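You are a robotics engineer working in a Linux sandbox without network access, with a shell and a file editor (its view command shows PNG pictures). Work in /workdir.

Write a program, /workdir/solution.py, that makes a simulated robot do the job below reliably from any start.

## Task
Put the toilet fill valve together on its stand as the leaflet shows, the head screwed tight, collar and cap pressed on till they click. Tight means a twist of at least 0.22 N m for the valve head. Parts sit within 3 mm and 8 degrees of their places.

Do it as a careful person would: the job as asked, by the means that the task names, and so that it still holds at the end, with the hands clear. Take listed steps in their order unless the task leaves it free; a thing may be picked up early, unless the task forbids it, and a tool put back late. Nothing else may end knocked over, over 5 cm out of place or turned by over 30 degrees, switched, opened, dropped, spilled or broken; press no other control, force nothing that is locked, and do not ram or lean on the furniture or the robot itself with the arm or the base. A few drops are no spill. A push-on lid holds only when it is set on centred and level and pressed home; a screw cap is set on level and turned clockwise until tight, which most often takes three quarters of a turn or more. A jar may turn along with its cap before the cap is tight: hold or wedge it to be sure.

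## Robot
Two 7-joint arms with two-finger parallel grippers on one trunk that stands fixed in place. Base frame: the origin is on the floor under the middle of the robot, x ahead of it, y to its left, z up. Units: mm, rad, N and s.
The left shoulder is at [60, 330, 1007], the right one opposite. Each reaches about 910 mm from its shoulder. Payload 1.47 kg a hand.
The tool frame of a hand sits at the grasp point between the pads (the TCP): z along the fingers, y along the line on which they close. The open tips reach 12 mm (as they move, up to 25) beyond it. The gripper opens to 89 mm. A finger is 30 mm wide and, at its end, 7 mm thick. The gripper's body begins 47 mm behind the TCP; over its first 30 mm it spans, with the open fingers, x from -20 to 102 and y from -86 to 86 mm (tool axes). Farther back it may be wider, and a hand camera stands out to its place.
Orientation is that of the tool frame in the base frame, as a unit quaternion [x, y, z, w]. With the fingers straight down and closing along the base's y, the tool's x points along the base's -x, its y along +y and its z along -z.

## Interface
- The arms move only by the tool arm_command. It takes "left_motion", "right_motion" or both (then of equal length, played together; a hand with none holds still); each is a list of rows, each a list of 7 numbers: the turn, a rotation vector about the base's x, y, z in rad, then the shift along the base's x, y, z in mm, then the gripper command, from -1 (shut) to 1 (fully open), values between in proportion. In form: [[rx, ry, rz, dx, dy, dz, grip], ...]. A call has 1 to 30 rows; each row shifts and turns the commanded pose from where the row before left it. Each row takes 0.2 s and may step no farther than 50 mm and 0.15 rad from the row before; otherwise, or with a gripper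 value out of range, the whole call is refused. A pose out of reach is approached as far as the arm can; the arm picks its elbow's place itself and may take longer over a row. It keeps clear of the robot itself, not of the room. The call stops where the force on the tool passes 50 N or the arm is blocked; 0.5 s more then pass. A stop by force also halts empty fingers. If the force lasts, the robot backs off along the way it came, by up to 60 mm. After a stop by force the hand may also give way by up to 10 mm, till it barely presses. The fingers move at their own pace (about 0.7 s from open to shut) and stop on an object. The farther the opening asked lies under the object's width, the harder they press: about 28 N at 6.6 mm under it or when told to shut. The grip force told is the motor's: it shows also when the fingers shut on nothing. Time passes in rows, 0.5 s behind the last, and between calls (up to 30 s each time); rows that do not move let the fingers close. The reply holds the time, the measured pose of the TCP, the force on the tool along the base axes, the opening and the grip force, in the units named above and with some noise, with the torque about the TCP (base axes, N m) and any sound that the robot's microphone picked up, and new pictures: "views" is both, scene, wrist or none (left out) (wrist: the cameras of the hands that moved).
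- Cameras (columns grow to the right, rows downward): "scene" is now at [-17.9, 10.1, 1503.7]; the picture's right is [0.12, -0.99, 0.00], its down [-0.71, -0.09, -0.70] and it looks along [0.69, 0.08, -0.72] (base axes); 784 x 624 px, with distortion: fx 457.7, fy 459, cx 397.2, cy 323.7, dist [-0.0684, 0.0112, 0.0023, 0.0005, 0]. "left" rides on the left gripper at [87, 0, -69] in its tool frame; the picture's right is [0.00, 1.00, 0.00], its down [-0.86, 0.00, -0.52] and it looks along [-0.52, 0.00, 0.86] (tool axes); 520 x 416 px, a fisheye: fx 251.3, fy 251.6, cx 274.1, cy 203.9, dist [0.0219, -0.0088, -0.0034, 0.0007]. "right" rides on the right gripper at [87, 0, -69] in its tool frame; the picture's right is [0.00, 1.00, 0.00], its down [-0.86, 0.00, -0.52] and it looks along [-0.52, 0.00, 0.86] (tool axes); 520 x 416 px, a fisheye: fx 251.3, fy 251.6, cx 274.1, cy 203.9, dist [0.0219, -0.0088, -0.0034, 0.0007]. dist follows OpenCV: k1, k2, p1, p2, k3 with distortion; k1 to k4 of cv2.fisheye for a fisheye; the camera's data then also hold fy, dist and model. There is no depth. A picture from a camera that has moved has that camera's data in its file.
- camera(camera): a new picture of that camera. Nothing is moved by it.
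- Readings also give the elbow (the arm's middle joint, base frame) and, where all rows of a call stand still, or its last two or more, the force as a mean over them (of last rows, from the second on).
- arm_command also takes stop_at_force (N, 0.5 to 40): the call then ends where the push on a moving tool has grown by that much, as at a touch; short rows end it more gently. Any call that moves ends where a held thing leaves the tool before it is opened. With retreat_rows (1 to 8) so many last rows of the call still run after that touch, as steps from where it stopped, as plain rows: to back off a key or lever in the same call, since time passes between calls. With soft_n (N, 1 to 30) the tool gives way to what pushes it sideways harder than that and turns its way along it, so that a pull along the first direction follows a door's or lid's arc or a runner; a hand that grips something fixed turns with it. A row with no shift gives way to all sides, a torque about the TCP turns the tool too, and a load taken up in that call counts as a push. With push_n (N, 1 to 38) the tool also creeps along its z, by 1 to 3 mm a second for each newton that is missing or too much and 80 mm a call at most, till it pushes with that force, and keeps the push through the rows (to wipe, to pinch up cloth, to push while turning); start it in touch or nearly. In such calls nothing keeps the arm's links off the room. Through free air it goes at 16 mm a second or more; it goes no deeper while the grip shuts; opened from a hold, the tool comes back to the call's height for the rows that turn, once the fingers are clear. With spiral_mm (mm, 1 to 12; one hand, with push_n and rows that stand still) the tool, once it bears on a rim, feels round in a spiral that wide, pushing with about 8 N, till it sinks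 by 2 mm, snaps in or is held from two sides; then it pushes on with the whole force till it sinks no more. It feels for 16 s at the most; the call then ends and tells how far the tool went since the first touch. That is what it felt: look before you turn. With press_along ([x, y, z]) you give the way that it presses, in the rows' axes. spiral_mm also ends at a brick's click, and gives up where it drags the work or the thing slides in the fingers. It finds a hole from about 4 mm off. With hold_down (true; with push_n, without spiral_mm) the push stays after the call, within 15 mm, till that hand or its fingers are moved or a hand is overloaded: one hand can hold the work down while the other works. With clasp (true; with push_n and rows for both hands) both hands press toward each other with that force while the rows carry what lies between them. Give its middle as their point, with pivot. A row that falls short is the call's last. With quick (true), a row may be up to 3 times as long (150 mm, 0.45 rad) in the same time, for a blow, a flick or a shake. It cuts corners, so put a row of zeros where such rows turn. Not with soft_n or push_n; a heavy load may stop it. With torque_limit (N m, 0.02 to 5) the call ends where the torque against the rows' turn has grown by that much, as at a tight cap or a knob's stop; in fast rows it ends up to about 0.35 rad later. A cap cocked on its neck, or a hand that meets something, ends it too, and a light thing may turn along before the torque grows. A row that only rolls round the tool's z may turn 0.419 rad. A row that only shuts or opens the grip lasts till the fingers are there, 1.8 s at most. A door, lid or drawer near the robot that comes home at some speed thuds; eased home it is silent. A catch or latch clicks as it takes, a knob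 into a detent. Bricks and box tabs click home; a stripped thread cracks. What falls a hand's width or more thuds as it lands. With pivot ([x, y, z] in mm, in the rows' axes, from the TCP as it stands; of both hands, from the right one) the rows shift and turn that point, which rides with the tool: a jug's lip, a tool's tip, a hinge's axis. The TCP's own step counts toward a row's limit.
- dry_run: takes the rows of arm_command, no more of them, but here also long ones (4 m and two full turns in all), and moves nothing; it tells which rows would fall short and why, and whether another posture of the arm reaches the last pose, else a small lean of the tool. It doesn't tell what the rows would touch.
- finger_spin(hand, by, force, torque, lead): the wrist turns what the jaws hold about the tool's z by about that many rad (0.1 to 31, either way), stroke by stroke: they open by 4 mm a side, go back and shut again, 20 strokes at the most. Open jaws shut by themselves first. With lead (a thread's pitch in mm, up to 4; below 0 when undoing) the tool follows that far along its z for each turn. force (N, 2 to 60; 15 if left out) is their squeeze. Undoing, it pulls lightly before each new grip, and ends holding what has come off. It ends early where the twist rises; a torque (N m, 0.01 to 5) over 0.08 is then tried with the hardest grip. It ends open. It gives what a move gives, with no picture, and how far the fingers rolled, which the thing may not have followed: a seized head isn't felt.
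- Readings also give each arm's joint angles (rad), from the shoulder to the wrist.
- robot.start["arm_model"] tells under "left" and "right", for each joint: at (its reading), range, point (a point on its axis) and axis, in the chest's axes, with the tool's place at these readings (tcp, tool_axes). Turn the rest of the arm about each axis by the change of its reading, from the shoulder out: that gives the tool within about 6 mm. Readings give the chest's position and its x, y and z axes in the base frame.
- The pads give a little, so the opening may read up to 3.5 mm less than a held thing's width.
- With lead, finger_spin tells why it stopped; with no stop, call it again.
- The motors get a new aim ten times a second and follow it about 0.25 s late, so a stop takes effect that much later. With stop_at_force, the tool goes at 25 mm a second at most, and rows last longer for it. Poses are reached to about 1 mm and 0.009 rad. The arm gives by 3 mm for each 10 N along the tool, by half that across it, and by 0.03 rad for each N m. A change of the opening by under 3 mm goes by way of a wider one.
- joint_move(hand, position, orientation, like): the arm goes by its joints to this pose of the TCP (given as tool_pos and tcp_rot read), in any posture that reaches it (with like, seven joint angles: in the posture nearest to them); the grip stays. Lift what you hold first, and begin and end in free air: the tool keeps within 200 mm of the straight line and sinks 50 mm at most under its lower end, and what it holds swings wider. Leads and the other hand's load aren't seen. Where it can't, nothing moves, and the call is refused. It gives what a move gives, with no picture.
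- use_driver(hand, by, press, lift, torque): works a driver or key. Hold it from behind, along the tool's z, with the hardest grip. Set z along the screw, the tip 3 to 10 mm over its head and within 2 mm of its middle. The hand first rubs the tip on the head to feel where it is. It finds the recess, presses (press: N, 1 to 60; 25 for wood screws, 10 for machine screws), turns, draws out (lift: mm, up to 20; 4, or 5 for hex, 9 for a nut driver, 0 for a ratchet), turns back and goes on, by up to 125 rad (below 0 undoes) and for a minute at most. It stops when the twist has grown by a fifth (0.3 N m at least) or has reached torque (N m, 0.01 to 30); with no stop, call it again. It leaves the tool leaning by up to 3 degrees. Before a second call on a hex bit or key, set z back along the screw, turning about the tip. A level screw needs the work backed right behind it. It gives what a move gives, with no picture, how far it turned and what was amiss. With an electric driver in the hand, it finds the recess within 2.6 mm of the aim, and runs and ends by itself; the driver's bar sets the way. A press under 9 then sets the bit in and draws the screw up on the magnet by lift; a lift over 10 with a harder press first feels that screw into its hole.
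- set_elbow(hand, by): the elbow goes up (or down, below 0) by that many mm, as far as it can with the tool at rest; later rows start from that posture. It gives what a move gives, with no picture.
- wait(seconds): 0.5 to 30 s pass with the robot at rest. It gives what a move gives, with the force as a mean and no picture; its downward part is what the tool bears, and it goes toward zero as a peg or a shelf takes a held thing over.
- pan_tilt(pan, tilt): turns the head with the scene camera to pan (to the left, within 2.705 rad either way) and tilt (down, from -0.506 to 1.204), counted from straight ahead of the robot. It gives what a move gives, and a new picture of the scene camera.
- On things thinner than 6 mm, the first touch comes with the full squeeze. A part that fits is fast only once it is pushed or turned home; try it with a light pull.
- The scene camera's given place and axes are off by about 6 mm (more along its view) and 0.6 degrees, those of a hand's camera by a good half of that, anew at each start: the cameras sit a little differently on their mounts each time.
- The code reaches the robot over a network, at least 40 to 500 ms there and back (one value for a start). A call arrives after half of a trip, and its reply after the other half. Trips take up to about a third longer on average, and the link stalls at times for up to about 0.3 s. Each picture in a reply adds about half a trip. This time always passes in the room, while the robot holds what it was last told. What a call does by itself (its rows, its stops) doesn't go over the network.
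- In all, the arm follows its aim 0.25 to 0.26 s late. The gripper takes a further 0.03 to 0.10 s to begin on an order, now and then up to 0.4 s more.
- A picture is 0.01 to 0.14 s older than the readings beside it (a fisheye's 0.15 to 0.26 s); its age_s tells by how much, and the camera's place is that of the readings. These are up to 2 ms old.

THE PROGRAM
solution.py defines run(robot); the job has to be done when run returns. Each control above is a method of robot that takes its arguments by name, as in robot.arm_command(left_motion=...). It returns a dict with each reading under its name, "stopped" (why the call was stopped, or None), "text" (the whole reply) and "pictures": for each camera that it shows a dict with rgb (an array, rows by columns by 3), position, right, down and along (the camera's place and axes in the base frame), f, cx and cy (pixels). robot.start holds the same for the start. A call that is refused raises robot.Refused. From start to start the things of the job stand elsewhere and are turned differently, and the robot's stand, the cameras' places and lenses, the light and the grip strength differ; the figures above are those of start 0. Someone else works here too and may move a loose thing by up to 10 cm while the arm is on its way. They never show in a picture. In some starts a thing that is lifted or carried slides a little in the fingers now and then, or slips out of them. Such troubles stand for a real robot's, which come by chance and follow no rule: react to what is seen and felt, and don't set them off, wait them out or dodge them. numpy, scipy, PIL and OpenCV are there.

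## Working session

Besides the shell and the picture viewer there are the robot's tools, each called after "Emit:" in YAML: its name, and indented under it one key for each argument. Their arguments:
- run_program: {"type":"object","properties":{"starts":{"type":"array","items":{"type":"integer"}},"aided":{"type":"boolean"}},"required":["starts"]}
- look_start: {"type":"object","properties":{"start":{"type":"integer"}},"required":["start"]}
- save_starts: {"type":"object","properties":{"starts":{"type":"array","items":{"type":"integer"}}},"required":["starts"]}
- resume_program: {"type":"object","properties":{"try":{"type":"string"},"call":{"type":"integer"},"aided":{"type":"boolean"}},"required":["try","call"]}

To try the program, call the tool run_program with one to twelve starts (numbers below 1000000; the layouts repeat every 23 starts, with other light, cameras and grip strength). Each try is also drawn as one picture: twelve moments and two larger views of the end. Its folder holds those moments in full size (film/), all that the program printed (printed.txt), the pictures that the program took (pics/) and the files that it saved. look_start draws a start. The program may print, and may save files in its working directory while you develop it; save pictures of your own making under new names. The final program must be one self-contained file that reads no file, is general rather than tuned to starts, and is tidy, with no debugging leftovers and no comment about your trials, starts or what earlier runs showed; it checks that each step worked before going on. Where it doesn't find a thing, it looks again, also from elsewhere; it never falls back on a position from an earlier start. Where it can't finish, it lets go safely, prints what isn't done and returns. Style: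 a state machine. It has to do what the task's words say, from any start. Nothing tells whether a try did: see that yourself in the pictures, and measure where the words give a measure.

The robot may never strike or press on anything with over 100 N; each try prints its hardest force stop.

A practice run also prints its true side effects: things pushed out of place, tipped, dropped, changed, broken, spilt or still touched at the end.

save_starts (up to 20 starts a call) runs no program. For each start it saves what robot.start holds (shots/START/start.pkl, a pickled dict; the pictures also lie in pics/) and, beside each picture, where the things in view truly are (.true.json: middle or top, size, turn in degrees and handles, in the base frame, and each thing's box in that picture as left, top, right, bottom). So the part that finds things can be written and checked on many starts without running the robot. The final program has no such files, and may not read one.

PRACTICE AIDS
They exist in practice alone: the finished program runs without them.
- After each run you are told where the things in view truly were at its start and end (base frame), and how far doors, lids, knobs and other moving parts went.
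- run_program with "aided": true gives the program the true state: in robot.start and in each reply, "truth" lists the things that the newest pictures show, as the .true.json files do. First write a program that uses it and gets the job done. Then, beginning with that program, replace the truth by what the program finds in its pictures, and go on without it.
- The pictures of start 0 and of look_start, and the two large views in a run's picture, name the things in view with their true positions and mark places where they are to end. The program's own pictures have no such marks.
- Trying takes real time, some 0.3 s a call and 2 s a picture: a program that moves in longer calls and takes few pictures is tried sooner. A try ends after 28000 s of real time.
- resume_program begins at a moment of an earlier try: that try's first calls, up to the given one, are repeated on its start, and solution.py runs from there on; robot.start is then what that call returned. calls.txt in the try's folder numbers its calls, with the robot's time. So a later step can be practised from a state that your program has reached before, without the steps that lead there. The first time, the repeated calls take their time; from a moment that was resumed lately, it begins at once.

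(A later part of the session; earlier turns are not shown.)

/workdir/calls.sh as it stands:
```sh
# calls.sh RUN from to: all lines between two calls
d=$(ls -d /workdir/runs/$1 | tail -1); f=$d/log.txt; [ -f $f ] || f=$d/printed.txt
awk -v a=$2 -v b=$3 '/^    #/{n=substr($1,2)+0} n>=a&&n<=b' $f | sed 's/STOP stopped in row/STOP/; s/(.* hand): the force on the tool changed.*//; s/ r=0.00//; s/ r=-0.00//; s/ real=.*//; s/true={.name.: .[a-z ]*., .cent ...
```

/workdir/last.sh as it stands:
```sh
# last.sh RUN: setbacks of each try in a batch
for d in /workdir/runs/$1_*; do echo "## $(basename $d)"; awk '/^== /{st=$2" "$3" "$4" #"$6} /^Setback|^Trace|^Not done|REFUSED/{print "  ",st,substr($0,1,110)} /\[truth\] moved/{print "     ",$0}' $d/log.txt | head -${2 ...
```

```bash
cd /workdir; cat devrun.py; cat verify.py; cat ed.py
```

```text
"""development wrapper: logs, saves views and job states; not part of the final program"""
import sys,pickle,io,time,zlib,os,traceback
sys.path.insert(0,'/workdir')
import valve
from valve import *
np.set_printoptions(precision=2,suppress=True,linewidth=220)
KINDS={k.name:k for k in THINGS}; SHAPES={k.name:k.shape for k in THINGS}
TN={'stand':'valve stand'}
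class Spy:
    def __init__(s,robot):
        s.r=robot; s.start=robot.start; s.Refused=robot.Refused; s.n=0; s.truth={}; s.fresh={}; s.t=0; s.verbose=True; s.side=None
        s.see(robot.start)
    def see(s,rep):
        if rep.get('truth') is not None and rep.get('pictures'):
            s.fresh={t['name']:t for t in rep['truth']}
            for n,t in s.fresh.items():
                o=s.truth.get(n)
                if o and np.linalg.norm(np.subtract(o['centre'],t['centre'])[:2])>4 and t['centre'][2]<790 or o and n=='valve stand' and apart(o['centre'],t['centre'])>4: print('      [truth] moved',n,o['centre'],'->',t['centre'],'tilt',t['tilt'])
            s.truth.update(s.fresh)
    def __getattr__(s,name):
        f=getattr(s.r,name)
        def g(**kw):
            s.n+=1
            try: rep=f(**kw)
            except s.Refused as e: print('   REFUSED',name,e); raise
            s.t=rep.get('time',s.t); s.see(rep); s.last=rep
            side=kw.get('hand') or ('left' if 'left_motion' in kw else 'right' if 'right_motion' in kw else None)
            side=s.side=side or getattr(s,'side',None)
            heard=[l for l in rep['text'].split('\n') if l.startswith('heard')]
            if side and side+'_tool_pos' in rep and (s.verbose or rep['stopped'] or heard):
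                rows=np.array(kw.get(side+'_motion',[[0]*7]))
                opt={k:v for k,v in kw.items() if k in('stop_at_force','torque_limit','views')}
                print(f"    #{s.n} {s.t:.0f} {side[0]} {name[:1]} d={rows[:,3:6].sum(0).round(1)} r={rows[:,2].sum():.2f} p={rep[side+'_tool_pos']} F={rep.get(side+'_mean force',rep[side+'_force'])} Tz={rep[side+'_wrist_torque'][2]} w={rep[side+'_grip_width']}",*opt.values(),*heard,('STOP '+rep['stopped'][:70]) if rep['stopped'] else '', rep[side+'_joint angles'] if name[0]=='j' else '')
            return rep
        return g
class P(pickle.Pickler):
    def persistent_id(s,o):
        if isinstance(o,Kind): return ('k',o.name)
        if isinstance(o,Shape): return ('s',[n for n,x in SHAPES.items() if x is o][0])
        if isinstance(o,Spy): return ('r',)
        if isinstance(o,dict) and 'pictures' in o: return ('d',{k:v for k,v in o.items() if k not in('pictures','truth','arm_model')})
class U(pickle.Unpickler):
    spy=None
    def persistent_load(s,i): return KINDS[i[1]] if i[0]=='k' else SHAPES[i[1]] if i[0]=='s' else i[1] if i[0]=='d' else s.spy
def dumps(o): b=io.BytesIO(); P(b).dump(o); return b.getvalue()
def loads(b,spy=None): u=U(io.BytesIO(b)); u.spy=spy; return u.load()
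def err(spy,kind,foot,rot=None):
    t=spy.fresh.get(TN.get(kind.name,kind.name))
    if t is None or foot is None: return ''
    c=foot+(np.eye(3) if rot is None else rot)[:,2]*kind.shape.height/2
    return f"err={(c-t['centre']).round(1)} tilt={t['tilt']}"
def instrument(spy,job,log):
    look=Arm.look
    def look2(arm):
        v=look(arm); pic=dict(spy.last['pictures'][arm.side]); pic['rgb']=cv2.imencode('.png',pic['rgb'])[1]
        log['views'].append(dict(n=spy.n,state=log['now'],pic=pic,side=arm.side,job=dumps(job),truth=spy.fresh)); return v
    Arm.look=look2
    obs=World.observe
    def obs2(w,view,kinds,*a,**k):
        r=obs(w,view,kinds,*a,**k)
        def d(kk):
            b=w.best(kk); t=spy.truth.get(TN.get(kk.name,kk.name))
            if b is None: return f"{kk.name.split()[-1]}:-"
            return f"{kk.name.split()[-1]}{'*' if kk in r else ''}:{b.evidence:.1f}/"+(f"{apart(b.foot,t['centre']):.0f}" if t else f"{b.foot[0]:.0f},{b.foot[1]:.0f}")
        print('   observe',' '.join(d(kk) for kk in kinds)); return r
    World.observe=obs2
    def wrap(owner,name,fmt):
        if not hasattr(owner,name): return
        f=getattr(owner,name)
        def g(*a,**k):
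            r=f(*a,**k); print('  ',name,fmt(r,*a)); return r
        setattr(owner,name,g)
    wrap(valve,'calibrate',lambda r,*a:f"{len(a[0])} views mount={(r[0]*[57.3,57.3,57.3,1,1,1]).round(2)} foot={r[1]} misfit={r[2]:.2f} "+err(spy,STAND,r[1]))
    wrap(valve,'fit_held',lambda r,v,b,*a:f"shift={r[0].foot-b.foot} lean={np.degrees(np.arccos(min(1,r[0].rot[2,2]))):.1f} support={r[1]:.2f} "+err(spy,job.part,r[0].foot,r[0].rot))
    wrap(World,'height_on_stand',lambda r,w,v,k,*a:f"{k.name} {r} stand "+err(spy,STAND,w.where(STAND))+f" true={spy.fresh.get(k.name)}")
    wrap(Job,'plan',lambda r,j:f"{j.part.name} {j.take.arm.side} tilt={j.take.tilt} az={j.take.azimuth:.2f}->{j.give.azimuth:.2f} cost={j.take.cost:.1f}+{j.give.cost:.1f} spot={j.spot}")
    wrap(Planner,'stroke',lambda r,p:f"{r[0].arm.side} tilt={r[0].tilt} sweep={r[1]:.1f}")
    loc=valve.locate
    def loc2(view,bodies,others,reach):
        r=loc(view,bodies,others,reach)
        if sys._getframe(1).f_code.co_name not in('sightings','upright_sightings'): print(f"   locate shift={r[0]-bodies[0].foot} support={r[1]:.2f}",err(spy,STAND,r[0]))
        return r
    valve.locate=loc2
def drive(robot,resume=None,verbose=True,until=None,state=None,script=None):
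    import importlib
    spy=Spy(robot); spy.verbose=verbose; log=dict(views=[],states={},now='')
    if resume:
        old=pickle.load(open(f'/workdir/runs/{resume[0]}/log.pkl','rb')); name,blob=old['states'][resume[1]]
        job=loads(blob,spy); spy.n=resume[1]; st=getattr(job,state or name)
    else: job=Job(spy); st=job.begin
    instrument(spy,job,log); t0=time.time()
    real=sys.stdout; sys.stdout=open('log.txt','w')
    try:
        if script: spy.state=st; script(job,spy); st=None
        while st:
            log['now']=st.__name__; log['states'][spy.n]=log['states'].get(spy.n) or (st.__name__,dumps(job))
            print(f"== {st.__name__} [{job.todo[0].name if job.todo else ''}] call {spy.n} t={spy.t:.0f} real={time.time()-t0:.0f} cpu={time.process_time():.0f}")
            if until and until(job,st.__name__): break
            st=job.step(st) if hasattr(job,'step') else st()
    except Exception: traceback.print_exc(file=sys.stdout)
    finally:
        pickle.dump(log,open('log.pkl','wb')); sys.stdout.close(); sys.stdout=real
        L=open('log.txt').read().split('\n')
        from collections import Counter
        print(dict(Counter(l[:60] for l in L if l.startswith(('Setback','Trace','Not done','The fill')))))
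import pickle,sys,glob,re,numpy as np
Z={'cone washer':767,'lock collar':783,'float cup':816,'inlet filter':899,'valve head':909,'valve seal':928,'valve cap':930}
for d in sorted(glob.glob('runs/'+sys.argv[1]+'_*')):
    log=pickle.load(open(d+'/log.pkl','rb')); last={}
    for v in log['views']:
        s=v['truth'].get('valve stand')
        for n,t in v['truth'].items():
            if n in Z and s: last[n]=(np.hypot(*np.subtract(t['centre'],s['centre'])[:2]),t['centre'][2]-Z[n],t['tilt'])
    bad={n:np.round(x,1).tolist() for n,x in last.items() if x[0]>2.5 or abs(x[1])>1.5 or (x[2]>4 and not(n=='float cup' and x[2]>176))}
    T=open(d+'/log.txt').read()
    tz=[float(m) for m in re.findall(r'Tz=(\S+) w=\S+ 0\.42',T)]; stop=len(re.findall(r'0\.42 STOP',T)); first=len(re.findall(r'w=\S+ 0\.3\d* STOP',T))
    print(d[5:],'BAD' if bad or len(last)<7 else 'ok',bad or '','twist stops',first,stop,tz,'sounds',re.findall(r'heard: (\w+)',T))
def sub(p,*pairs):
    s=open(p).read()
    for a,b in pairs:
        assert s.count(a)==1,(p,a,s.count(a))
        s=s.replace(a,b)
    open(p,'w').write(s)
def between(p,a,b,new):
    s=open(p).read(); i=s.index(a); j=s.index(b,i) if b else len(s); open(p,'w').write(s[:i]+new+s[j:])
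A,B,C,D,E,F,G=('/workdir/src/'+n+'.py' for n in 'a_base b_arm c_view d_things e_world f_plan g_job'.split())
```

```bash
cd /workdir; export OMP_NUM_THREADS=1; sh last.sh 041 | grep -v "^      *\[truth\] moved.*\(767.0\|783.0\|816.0\)" | cut -c1-170; sh calls.sh 041_start87 196 250 190
```

```text
## 041_start80
## 041_start81
## 041_start82
## 041_start83
            [truth] moved valve head [370.0, -562.0, 757.0] -> [429.0, -570.0, 757.0] tilt 0
## 041_start84
   insert [valve seal] #411 Setback: the valve seal does not go on.
   set_down [valve seal] #433 Setback: the right arm was stopped: stopped in row 13 (right hand): the held thing left the tool; the commande
            [truth] moved valve seal [647.0, -26.0, 951.0] -> [681.0, -118.0, 749.0] tilt 0
   offer [valve seal] #478 Setback: the valve seal has moved in the fingers.
## 041_start85
            [truth] moved valve stand [701.0, -31.0, 822.0] -> [636.0, -27.0, 822.0] tilt 0
   grasp [valve seal] #378 Setback: the left arm was stopped: stopped in row 5 (left hand): the held thing left the tool; the commanded p
## 041_start86
## 041_start87
            [truth] moved lock collar [689.0, 249.0, 748.0] -> [734.0, 317.0, 748.0] tilt 0
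   insert [valve head] #210 Setback: the left arm was stopped: stopped in row 4 (left hand): the force on the tool changed by as much as w
## 041_start88
## 041_start89
## 041_start90
## 041_start91
 #196 305 l a d=[0. 0. 0.] p=[601.7, -198.7, 939.2] F=[0.22, 0.43, -0.08] Tz=0.0 w=60.1 
 #197 311 l a d=[ 0. 0. -130.1] p=[602.0, -198.6, 809.1] F=[-0.4, -0.2, -0.1] Tz=0.0 w=60.1 5 
 #198 312 l w d=[0 0 0] p=[602.0, -198.6, 809.4] F=[0.06, 0.31, 0.13] Tz=-0.01 w=60.1 
 observe head*:2.0/1
 #200 313 l a d=[ 0. -0.3 0. ] p=[602.0, -199.8, 809.4] F=[-0.5, -0.5, 0.1] Tz=0.0 w=60.1 
 #201 315 l a d=[ 0. 0. -37.] p=[601.8, -200.0, 772.1] F=[0.0, -0.1, -0.8] Tz=0.01 w=60.1 4 
 #202 316 l a d=[-0. 0.5 -0.8] p=[602.8, -199.0, 771.3] F=[-0.4, 0.1, 0.1] Tz=0.0 w=60.1 
 #203 318 l a d=[0. 0. 0.] p=[602.8, -199.0, 771.4] F=[-0.12, 0.07, 0.07] Tz=-0.03 w=46.0 
 #204 319 l a d=[ 0. 0. 50.] p=[602.5, -199.0, 821.9] F=[0.0, -0.4, -0.1] Tz=0.01 w=46.0 
== offer [valve head] call 204 t=319
 #205 322 l j d=[0 0 0] p=[615.3, 72.7, 820.9] F=[0.3, 0.5, -0.2] Tz=0.02 w=46.0 [0.428, 0.717, 0.003, 2.281, -0.003, -0.956, 0.002]
 #206 324 l a d=[ 0. 0. 134.8] p=[614.8, 73.8, 956.5] F=[-0.3, 0.1, -0.7] Tz=0.02 w=46.0 
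 #207 325 l w d=[0 0 0] p=[614.8, 73.7, 956.6] F=[0.05, 0.02, -0.54] Tz=0.0 w=46.0 
 fit_held shift=[-1.37 0.19 0.04] lean=0.3 support=0.73 err=[-2.3 0.5 4.3] tilt=2
 locate shift=[1.43 0.1 0. ] support=0.78 err=[ 0.1 0.4 -0.4] tilt=0
 #209 327 l w d=[0 0 0] p=[614.8, 73.7, 956.6] F=[-0.01, -0.08, -0.4] Tz=-0.04 w=46.0 
 fit_held shift=[-1.37 0.2 0.07] lean=0.3 support=0.74 err=[-2.3 0.5 4.3] tilt=2
 locate shift=[-0.03 -0. 0. ] support=0.78 err=[ 0.1 0.4 -0.4] tilt=0
== insert [valve head] call 210 t=327
 #211 329 l a d=[82.7 55.7 0. ] r=0.13 p=[696.8, 130.0, 956.2] F=[-0.8, -0.4, -0.1] Tz=0.01 w=46.0 
 #212 331 l a d=[ 0.9 -0.5 -16.4] p=[698.0, 129.3, 943.4] F=[0.1, -0.3, -0.3] Tz=-0.01 w=46.0 5 STOP 4 
Setback: the left arm was stopped: stopped in row 4 
== recover [valve head] call 212 t=331
 #213 332 l w d=[0 0 0] p=[698.1, 129.2, 943.6] F=[-0.25, 0.13, -0.34] Tz=0.02 w=46.0 
 #214 332 l a d=[ 0.1 -0.1 0.2] p=[698.1, 129.2, 943.6] F=[0.4, 0.4, -0.2] Tz=0.01 w=46.0 
 #215 333 l a d=[ 0. 0. 20.] p=[698.8, 129.3, 963.5] F=[0.1, -0.2, -0.3] Tz=0.0 w=46.0 
== put_aside [valve head] call 215 t=333
== set_down [valve head] call 215 t=333
 #216 334 l a d=[ 0. 0. 15.5] p=[698.7, 129.0, 979.1] F=[-0.2, -0.3, -0.5] Tz=-0.01 w=46.0 
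 #217 336 l j d=[0 0 0] p=[618.8, -180.2, 978.9] F=[0.3, -0.7, -0.8] Tz=0.0 w=46.0 [0.717, 0.607, 0.042, 1.777, 0.063, -0.342, -0.073]
 #218 342 l a d=[ 0. 0. -147.7] p=[618.9, -182.0, 832.5] F=[0.1, -0.9, -0.4] Tz=0.02 w=46.0 6 
 #219 343 l w d=[0 0 0] p=[618.9, -181.8, 832.6] F=[0.2, 0.06, -0.55] Tz=-0.03 w=46.0 
 observe stand:1.5/0 seal:2.0/2 cap:2.0/1 holder:2.0/1
 #221 346 l a d=[ 0. 0. -49.2] p=[617.0, -180.8, 783.2] F=[-0.5, 1.1, -0.4] Tz=-0.02 w=46.0 4 
 #222 348 l a d=[ 0. 0. -18.] p=[618.0, -181.1, 778.8] F=[0.1, 0.1, 0.0] Tz=0.01 w=46.0 4 STOP 6 
 #223 349 l a d=[0. 0. 0.] p=[618.1, -181.2, 778.9] F=[0.03, 0.18, -0.09] Tz=0.01 w=46.0 
 #224 350 l a d=[0. 0. 0.] p=[618.1, -181.3, 779.1] F=[-0.18, 0.12, -0.23] Tz=-0.01 w=60.1 
 #225 352 l a d=[ 0. 0. 70.] p=[617.1, -180.1, 849.1] F=[-0.3, 0.3, 0.0] Tz=0.01 w=60.1 
 #226 353 l w d=[0 0 0] p=[617.4, -180.2, 849.3] F=[0.07, -0.11, 0.23] Tz=-0.01 w=60.1 
 observe head*:2.0/0
== choose [valve head] call 227 t=353
 plan valve head left tilt=1.1 az=-0.74->-0.31 cost=-0.8+0.0 spot=None
== approach [valve head] call 227 t=353
 #228 356 l j d=[0 0 0] p=[616.9, -180.7, 940.2] F=[0.3, -0.6, 0.5] Tz=0.0 w=60.1 [0.738, 0.682, 0.007, 1.778, 0.012, -0.421, -0.01]
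 #229 357 l a d=[0. 0. 0.] p=[616.9, -180.5, 938.6] F=[-0.16, -0.06, -0.04] Tz=-0.02 w=88.8 
 #230 358 l w d=[0 0 0] p=[616.9, -180.5, 938.7] F=[0.26, 0.05, -0.13] Tz=-0.01 w=88.8 
 observe stand:1.5/0 head*:2.0/0 seal:2.0/2 cap:2.0/1 holder:2.0/1
 plan valve head left tilt=1.1 az=-0.74->-0.31 cost=-0.8+0.0 spot=None
== grasp [valve head] call 231 t=358
 #232 361 l a d=[-0.2 0.3 0. ] p=[616.9, -180.5, 938.7] F=[-0.6, -0.3, 0.6] Tz=0.01 w=88.8 
 #233 362 l a d=[0. 0. 0.] p=[616.9, -180.5, 938.7] F=[0.16, 0.13, 0.16] Tz=-0.01 w=59.9 
 #234 368 l a d=[ 0. 0. -130.1] p=[616.9, -180.7, 810.2] F=[0.7, 0.0, 0.1] Tz=0.02 w=59.9 5 
 #235 369 l w d=[0 0 0] p=[616.8, -180.6, 810.0] F=[0.17, -0.39, 0.01] Tz=0.01 w=59.9 
 observe head*:2.0/1
 #237 372 l a d=[ 0.1 -0.3 0. ] p=[616.8, -180.5, 810.0] F=[0.2, 0.6, 0.4] Tz=-0.02 w=59.9 
 #238 374 l a d=[ 0. 0. -37.] p=[617.0, -180.3, 772.8] F=[-0.4, 0.0, -0.5] Tz=-0.02 w=59.9 4 
 #239 375 l a d=[-0.2 0.1 -1.3] p=[617.0, -179.4, 771.7] F=[0.9, -0.2, -1.1] Tz=0.02 w=59.9 
 #240 376 l a d=[0. 0. 0.] p=[616.8, -179.8, 771.8] F=[0.14, 0.09, 0.16] Tz=0.03 w=46.3 
 #241 378 l a d=[ 0. 0. 50.] p=[616.7, -180.5, 820.6] F=[-0.1, 0.2, -0.2] Tz=0.04 w=46.3 
== offer [valve head] call 241 t=378
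 #242 380 l j d=[0 0 0] p=[616.2, 72.4, 821.0] F=[-1.1, 0.0, -0.5] Tz=-0.01 w=46.3 [0.424, 0.717, 0.012, 2.279, 0.002, -0.955, -0.012]
 #243 383 l a d=[ 0. 0. 135.3] p=[617.4, 73.8, 956.8] F=[-1.0, 0.1, -0.5] Tz=0.0 w=46.3 
 #244 384 l w d=[0 0 0] p=[617.3, 73.7, 956.7] F=[-0.22, -0.19, -0.29] Tz=0.01 w=46.3 
 fit_held shift=[ 0.01 -0.34 0.37] lean=0.2 support=0.65 err=[ 0.2 -0.2 -0.7] tilt=0
 locate shift=[ 0.85 -0.44 0. ] support=0.76 err=[ 1. -0.1 -0.4] tilt=0
== insert [valve head] call 245 t=384
 #246 386 l a d=[80.1 55.8 0. ] r=0.13 p=[696.1, 129.5, 956.2] F=[0.1, -1.0, 0.6] Tz=0.01 w=46.3 
 #247 388 l a d=[ 0.5 0. -16.2] p=[696.4, 130.2, 940.0] F=[-0.5, -0.4, -0.1] Tz=0.01 w=46.3 5 
 #248 388 l a d=[ 0.1 -0.5 -0. ] p=[697.6, 130.2, 938.5] F=[0.9, -0.1, -0.9] Tz=0.0 w=46.3 
 #249 389 l a d=[-0.7 -0.5 1. ] p=[696.6, 129.0, 939.8] F=[-0.1, -0.2, -0.9] Tz=0.0 w=46.3 
 #250 391 l a d=[ 0. 0. -9.] p=[696.1, 128.8, 935.9] F=[-0.7, -0.3, 0.3] Tz=-0.02 w=46.3 4 STOP 6 
```

```bash
cd /workdir; awk 'length>120{n++} length>130{m++} END{print n, m}' valve.py; for f in src/*.py; do awk -v f=$(basename $f) 'length>120{print f":"NR": "$0}' $f; done; python3 -m pyflakes valve.py 2>&1 | head; python3 -m pycodestyle --max-line-length=120 valve.py 2>&1 | head -3
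```

```text
36 13
b_arm.py:46:         q[:, 6] = np.arctan2(roll[:, 1, 0] - roll[:, 0, 1], roll[:, 0, 0] + roll[:, 1, 1]) * (self.axes[6] @ self.tool[:, 2])
b_arm.py:175:         """Turns the tool about the upright through the TCP, clockwise from above; it gives by some mm for each N from the side."""
c_view.py:61:             for corners in (finger, finger * [1, -1, 1], link, link * [1, -1, 1], box((-20, 29), (-55, 55), (-45, -90))):
c_view.py:141:             points, ways = map(np.concatenate, zip((points, ways), self.shape.side_lines((view.place - self.foot) @ self.rot)))
c_view.py:196:     return float(np.clip((waves[count] - 1.5 * waves[[count - 3, count - 2, count + 2, count + 3]].mean() - 0.003) / 0.008, 0, 1))
c_view.py:238:             found = nearest_edges(view, view.project(body.world(points)), normals, reach) if len(points) else (normals, [])
d_things.py:35:         return np.array([heading(a) * r + UP * height for a in np.arange(0, 6.2, 0.4) for r in np.linspace(inner, outer, 3)])
d_things.py:62:            Shape([(13, 0), (27.4, 0), (27.4, 49.6), (15, 50), (13, 48)], [(27.4, 49.6), (12.9, 48), (27.4, 0), (13, 0)]),
d_things.py:70:             Shape([(0, 18), (12.3, 18), (12.3, 0), (22, 0), (22, 20), (23.5, 23), (18.5, 28), (18.8, 34), (15, 34), (15, 28), (0, 28)],
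d_things.py:79:            Shape([(0, 22), (20.3, 22), (20.3, 0), (23.7, 0), (23.7, 24.5), (14, 27), (0, 28)], [(23.6, 24.5), (23.8, 0), (20.3, 0)]),
d_things.py:113:         self.likeness[COLLAR] = self.paleness(tone, int(26 * view.focal[0] / max(view.place[2] - table_places[0, 2], 120)))
d_things.py:117:         ground = cv2.morphologyEx(self.shade, cv2.MORPH_OPEN, cv2.getStructuringElement(cv2.MORPH_ELLIPSE, (width, width)))
e_world.py:59:         return np.array([self.middle(), *(foot for kind, foot in self.loose().items() if kind not in self.upset), *self.vacated])
e_world.py:86:         return any(apart(place, foot) < other.shape.radius + margin for other, foot in self.loose().items() if other is not kind)
e_world.py:108:                 near = [guess for guess in guesses if apart(guess.foot, foot) < (40 if rough else 25 if stances else 14)]
e_world.py:154:         spots = [(np.sqrt(score) * (0.6 + 0.4 * np.exp(-(apart(foot, self.upset[kind]) / 200) ** 2)), foot) for score, foot in spots]
e_world.py:218:         v, _ = fit_outlines(lambda v: [(view, [kind.resting(place + [*v[:2], 0], lean, yaw + v[2])])], [4, 4, 0.25], others)
e_world.py:223:     stances = [scored(start + best_shift(view, [kind.resting(start, *pose)], others, 12), *pose) for start, pose in zip(starts, poses)]
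f_plan.py:133:             hand = np.r_[hand, load.world(box(*[np.array([-0.8, 0.8]) * load.shape.radius] * 2, (0, load.shape.height)))]
f_plan.py:170:         costs = (np.maximum([16 - gaps, 5 - gaps, strain, outreach], 0).T @ [0.25, 2, 3, 0.04] + 3 * (blind + failures) - 0.8 * already
f_plan.py:184:             ways = {(arm, tilt): way for arm in self.arms for tilt, way in self.holds(kind, foot, arm, TILTS, [kind], top).items()}
f_plan.py:205:         pairs = [(takes[key].cost + gives[key].cost + 0.5 * key[0].parked, takes[key], gives[key]) for key in takes if key in gives]
f_plan.py:251:         width = 2 * apart(body.world(kind.shape.rim_lines()[0]), waist).max() - 5 if cramped else 2 * kind.shape.radius - 1
f_plan.py:252:         offsets = {tilt: np.array(grasp_offset(width, max(2, waist[2] - body.lowest() - 10), tilt)) for tilt in TAKING_TILTS}
f_plan.py:256:                          cost + extra + 0.5 * arm.parked + 12 * abs(attitude(azimuth, 0)[:, 1] @ axis) + 0.3 * abs(shift))
f_plan.py:258:                     for azimuth in (bearing(arm.shoulder, waist) + ALL_ROUND if cramped or abs(axis[2]) > 0.9 else along)]
f_plan.py:265:         """Ways to take a fallen part up and put it down turned: (take, give, spot, how it comes to rest); the best first."""
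f_plan.py:274:             cost += take.cost + fall / 10 + (4 + 4 * lean + 3 * abs(leaning(left) - lean) if lean else 2 * leaning(left) / kind.steady)
f_plan.py:341:                 good &= easy & (q[:, 3] > 0.7) & (q[:, 5] > 0.3) & (self.clearance(arm, q, HEAD.width + PLAY, obstacles) > 10)
f_plan.py:350:         """For each of a row of levels from a floor up, the nearest place within reach in line with a place, and the posture there."""
f_plan.py:364:         obstacles, goal = np.r_[self.obstacles(berth=berth), [(0, 0, 1e4, self.world.table)]], arm.chain.inverse(place, rot)[0]
g_job.py:7: SEARCHES = (((1, 0), 0.8), ((0.5, -0.25), 0.55), ((0.8, 0.25), 1.0), ((1, 0), 0.6), ((0.6, 0.1), 0.9))     # lookouts of each search
g_job.py:211:         require(arm.width > 4 and (leaning(body) > 0.5 or hold.width != self.part.width or abs(arm.width - hold.width) < 4),
g_job.py:231:                     for way in self.planner.leavings(self.part, arm, arm.width, arm.load, tilt, self.world.upset[self.part])), None)
g_job.py:393:         stiff = any(arm.twist(2 * self.sweep / pieces, 0.101, 0.35, torque_limit=0.18) or arm.torque[2] > 0.15 for _ in range(pieces))
g_job.py:422:         return stand is not None and apart(self.arm.carried().foot, stand) < 12 and self.foot_height() < self.part.entry - 3
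python3.13: No module named pyflakes
python3.13: No module named pycodestyle
```

```bash
cd /workdir; cat fake.py; cat drill.py
```

```text
"""kinematic stand-in with truth for perception: finds dead ends of planner and state machine"""
from dev import *
import valve,io,contextlib,collections
class Refused(Exception): pass
class Fake:
    Refused=Refused
    def __init__(s,layout,seed,moves,drops):
        s.rng=np.random.default_rng(seed); st=pickle.load(open(f'shots/{layout}/start.pkl','rb')); s.start=st
        T=layouts.layout(layout); s.T=T
        s.foot={k:at_height(T['valve stand' if k is STAND else k.name]['centre'],740) for k in THINGS}
        s.pose={k:(0,0) for k in THINGS}; s.rot45=layout in(14,19); s.on={}; s.held=None; s.turned=0; s.heard=''; s.moves=moves; s.drops=drops; s.notes=[]; s.n=0
        s.a={}
        for side in('left','right'):
            c=Chain(st,side); q=np.array(st[side+'_joint angles']); p,R,_,_=c.forward(q[None])
            s.a[side]=dict(c=c,q=q,aim=p[0],R=R[0],p=p[0],w=88.6,F=0)
        s.start={**st,**s.reply(),'pictures':{'scene':'scene'}}; s.worst=(99,''); s.elbow=1e9
    def room(s,p): return p@turn(UP*-np.pi/4) if s.rot45 else p
    def reply(s,stopped=None):
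        r=dict(stopped=stopped,text=s.heard); s.heard=''
        for side,a in s.a.items():
            r.update({side+'_tool_pos':a['p'],side+'_tcp_rot':Rotation.from_matrix(a['R']).as_quat(),side+'_joint angles':a['q'],side+'_grip_width':a['w'],side+'_force':UP*a['F'],side+'_wrist_torque':np.zeros(3)})
        return r
    def free_place(s,k,near,dist):
        for _ in range(200):
            p=near+heading(s.rng.uniform(0,7))*s.rng.uniform(dist/2,dist); r=s.room(p)
            if 525+k.shape.radius<r[0]<850 and -400<r[1]<380 and not(r[0]>790-k.shape.radius and abs(r[1]-s.room(np.array(s.T.get('leaflet',{'centre':[0,900,0]})['centre']))[1])<200) and all(apart(p,f)>k.shape.radius+o.shape.radius+25 for o,f in s.foot.items() if o is not k and o not in s.on): return at_height(p,740)
    def place(s,k): return s.foot[STAND]+UP*s.on[k] if k in s.on else s.foot[k]
    def check(s,side,qs,what):
        a=s.a[side]; tcp,tool,j,_=a['c'].forward(qs); s.elbow=min(s.elbow,s.room(j[:,3])[:,1].min())
        pts=(hand_points(a['w'])@tool.transpose(0,2,1)+tcp[:,None]).reshape(-1,3)
        if pts[:,2].min()<739: s.notes.append(f'TABLE {what} {s.state}')
        for k in THINGS:
            if s.held and s.held[0] is k: continue
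            f=s.place(k)
            if s.pose[k][0]:
                b=k.resting(f,*s.pose[k]); n=k.shape.holds((pts-b.foot)@b.rot).sum()
                if n>2: s.notes.append(f'HIT fallen {k.name} {what} {s.state}')
                continue
            for r,lo,hi in ([(58,0,20),(12,0,165)] if k is STAND else [(6,0,17)] if k is SEAL else [(k.shape.radius,0,k.shape.height)]):
                g=np.maximum(apart(pts,f)-r,np.maximum(pts[:,2]-f[2]-hi,f[2]+lo-pts[:,2])).min()
                if g<-2.5 and g<s.worst[0]: s.worst=(round(g,1),f'{what} {k.name} in {s.state}')
    def joint_move(s,hand,position,orientation,like):
        a=s.a[hand]; s.n+=1; R=Rotation.from_quat(orientation).as_matrix(); q=np.array(like)
        p,t,_,_=a['c'].forward(q[None])
        if np.linalg.norm(p[0]-position)>3: raise Refused('unreachable')
        s.check(hand,np.linspace(a['q'],q,12),'swing'); a.update(q=q,aim=np.array(position),p=np.array(position),R=R)
        if s.held and s.held[1]==hand:
            s.foot[s.held[0]]=a['p']+R@s.held[2].foot
            if s.rng.random()<s.drops:
                k=s.held[0]; p=s.free_place(k,s.foot[k],70)
                if p is not None: s.foot[k]=p; s.held=None; a['w']=0; s.pose[k]=([0,np.pi,k.lying if k is not WASHER else np.pi][s.rng.integers(3)],s.rng.uniform(0,6.28)); s.notes.append(f'drop {k.name.split()[-1]} {s.pose[k][0]:.1f}')
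        if s.rng.random()<s.moves:
            ks=[k for k in PARTS if k not in s.on and not(s.held and s.held[0] is k)]; k=STAND if s.rng.random()<0.5 or not ks else ks[0]
            p=s.free_place(k,s.foot[k],100)
            if p is not None and min(apart(p,x['p']) if x['p'][2]<990 else 999 for x in s.a.values())>(150 if k is STAND else 0): s.foot[k]=p; s.notes.append('move '+k.name.split()[-1])
        return s.reply()
    def set_elbow(s,hand,by): s.n+=1; return s.reply()
    def wait(s,seconds): s.n+=1; return s.reply()
    def camera(s,camera): s.n+=1; return dict(pictures={camera:camera})
    def arm_command(s,stop_at_force=None,torque_limit=None,**kw):
        (name,rows),=kw.items(); side=name.split('_')[0]; a=s.a[side]; s.n+=1; stopped=None; poses=[]
        for row in np.array(rows):
            a['aim']=a['aim']+row[3:6]; a['R']=turn(row[:3])@a['R']; a['p']=a['aim'].copy(); a['F']=0
            if s.held and s.held[1]==side:
                k=s.held[0]; b=Body(k.shape,a['p']+a['R']@s.held[2].foot,a['R']@s.held[2].rot); f=at_height(b.foot,b.lowest()); over=apart(f,s.foot[STAND])<6
                floor=740+(s.on.get(k,k.rest) if over else 0)
                if f[2]<floor:
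                    a['F']=(floor-f[2])*1.1; a['p'][2]+=floor-f[2]
                    if over and k.fixing=='click' and a['F']>12 and s.on.get(k)!=k.seat: s.heard='heard: snap'; s.on[k]=k.seat
                    if stop_at_force and a['F']>stop_at_force: stopped='force'
                s.foot[k]=a['p']+a['R']@s.held[2].foot
                if k is HEAD and k in s.on:
                    s.turned=min(19,s.turned-row[2]); s.on[k]=158-6*s.turned/19
                    if torque_limit and s.turned>=19: stopped='torque'
            poses.append((a['p'],a['R']))
            if stopped: a['aim']=a['p'].copy(); a['F']=0; break
        poses=poses[::-3][::-1]; q,easy=a['c'].inverse(*zip(*poses)); p=a['c'].forward(q)[0]
        if np.linalg.norm(p[-1]-a['p'])>3: s.notes.append('SHORT '+s.state); stopped='short'; a['aim']=p[-1].copy(); a['p']=p[-1].copy()
        s.check(side,q,'slide'); a['q']=q[-1]; w=(rows[-1][6]+1)*44.5
        if s.held and s.held[1]==side:
            k=s.held[0]
            if w>a['w']:
                b=Body(k.shape,a['p']+a['R']@s.held[2].foot,a['R']@s.held[2].rot); lean=np.arccos(np.clip(b.rot[2,2],-1,1))
                s.held=None; a['w']=w; a['F']=0; tip={WASHER:1.3,COLLAR:1.18,CUP:.83,FILTER:.33,HEAD:.88,SEAL:1.2,CAP:.95}[k]
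                if s.pose[k][0]: s.notes.append(f'tumble {k.name.split()[-1]} {s.pose[k][0]:.1f}->{lean:.1f} fall {b.lowest()-740:.0f}')
                s.pose[k]=(0,0) if lean<tip else (k.lying,bearing((0,0),b.rot[:,2])) if lean<k.lying+0.35 and k is not WASHER else (np.pi,0); s.foot[k]=b.world(UP*k.waist*(lean>0.05))
                if apart(s.foot[k],s.foot[STAND])<6: s.on.setdefault(k,k.rest)
                else: s.foot[k][2]=740
        else:
            a['w']=w
            for k in PARTS[::-1]:
                b=k.resting(s.place(k),*s.pose[k]); wd=2*k.shape.radius-1 if s.pose[k][0] else k.width
                g=(b.world(UP*(k.waist if s.pose[k][0] else k.low+4))-a['p'])@a['R']
                if w<1 and abs(g[0])<16 and abs(g[1])<8 and -12<g[2]<finger_tip(wd)+1: s.held=(k,side,b.within(a['p'],a['R'])); a['w']=wd; break
        return s.reply(stopped)
R=None
class FView:
    def __init__(s,pic,mount=None,arm=None): s.arm=arm
    def sees(s,p):
        if s.arm is None: return True
        d=(p-s.arm.place)@s.arm.rot-[87,0,-69]; c=unit(d)@[-0.52,0,0.86]; down=unit(d)@[-0.86,0,-0.52]
        return c>np.cos(0.85) and down<0.6 and np.linalg.norm(d)<520
valve.View=FView
def observe(w,view,kinds,held=(),rough=False):
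    out=[]
    for k in kinds:
        there=k not in R.on and not(R.held and R.held[0] is k)
        if there and view.sees(R.foot[k]): w.note(k,R.foot[k].copy()); g=w.best(k); g.lean,g.yaw=R.pose[k]; out.append(k)
        elif w.where(k) is not None and view.sees(w.where(k)): w.note(k,None)
    return out
World.observe=observe
World.height_on_stand=lambda w,v,k,lo,hi: float(np.clip(R.on[k],lo,hi)) if k in R.on and lo-2<R.on[k]<hi+2 and apart(w.where(STAND),R.foot[STAND])<6 else None
valve.locate=lambda v,b,o,reach:(R.foot[STAND].copy(),0.9) if apart(b[0].foot,R.foot[STAND])<reach else (b[0].foot,0.1)
valve.fit_held=lambda v,b,*a:(b,0.9)
valve.calibrate=lambda v,f,b,t:(np.zeros(6),R.foot[STAND].copy(),0.2)
def trial(args,verbose=False):
    global R
    R=Fake(*args); job=Job(R); st=job.begin; out=io.StringIO(); n=0
    with contextlib.redirect_stdout(sys.stdout if verbose else out):
        while st:
            R.state=st.__name__; n+=1
            if verbose: print(R.state,job.todo[0].name if job.todo else '',job.arm.side,job.arm.aim,job.world.where(STAND),R.notes[-1:])
            st=job.step(st)
    c=collections.Counter(l[9:60] for l in out.getvalue().split('\n') if l.startswith('Set'))
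    return f"{args[:2]} {'ok  ' if not job.todo else 'FAIL '+job.todo[0].name} steps={n} calls={R.n} elbow={R.elbow:.0f} {R.worst if R.worst[0]<0 else ''} {R.notes or ''} {dict(c) or ''}",job
def one(a): return trial(a)[0]
if __name__=='__main__':
    import multiprocessing as mp
    seed,moves,drops=int(sys.argv[1]),float(sys.argv[2]),float(sys.argv[3])
    if len(sys.argv)>4: print(trial((int(sys.argv[4]),seed*100+int(sys.argv[4]),moves,drops),True)[0])
    else:
        with mp.Pool(2) as p:
            for r in p.imap(one,[(l,seed*100+l,moves,drops) for l in range(23)]): print(r,flush=True)
"""development drill: each part is let fall once in front of the stand; the job has to get it back upright into the hand"""
import sys; sys.path.insert(0,'/workdir')
import devrun,valve
from valve import *
def install(order,tilted=False):
    fell=set(); real=Job.offer; init=Job.__init__
    def init2(s,r): init(s,r); s.todo=[PARTS[i] for i in order]
    Job.__init__=init2
    def nxt(s):
        s.todo.pop(0); s.steps=s.searches=0
        return s.choose if s.todo else s.finish
    def offer(s):
        arm=s.arm
        if s.part not in fell:
            fell.add(s.part); s.go(arm,*s.planner.viewpoint(s.give,s.part,(0,0.5,-0.5,1,-1)))
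            print('DRILL drop',s.part.name,arm.place,'stand',s.world.where(STAND))
            arm.open_to(arm.width+8); arm.open_to(0); s.check_grip()
        s.go(arm,*s.planner.viewpoint(s.give,s.part,(0,0.5,-0.5,1,-1))); view=arm.look(); s.check_grip()
        body,support=valve.fit_held(view,arm.carried(),arm.rot[:,1])
        print('DRILL back',s.part.name,'steps',s.steps,'true tilt',s.robot.fresh.get(s.part.name,{}).get('tilt'))
        s.put_aside()(); return nxt(s)
    Job.offer=offer
    fin=Job.finish
    def finish(s):
        if len(s.todo)>1:
            print('DRILL lost',s.part.name,s.robot.truth.get(s.part.name))
            if s.arm.load is not None: s.attempt(lambda: s.put_aside()())
            s.world.note(s.part,None); return nxt(s)
        if s.todo: print('DRILL lost',s.part.name,s.robot.truth.get(s.part.name))
        return fin(s)
    Job.finish=finish
def run(robot):
    rng=np.random.default_rng(int(abs(robot.start['left_tool_pos'][0])*10))
    install(rng.permutation(7)); devrun.drive(robot)
    print(''.join(l for l in open('log.txt') if l.startswith('DRILL') and 'drop' not in l))
```

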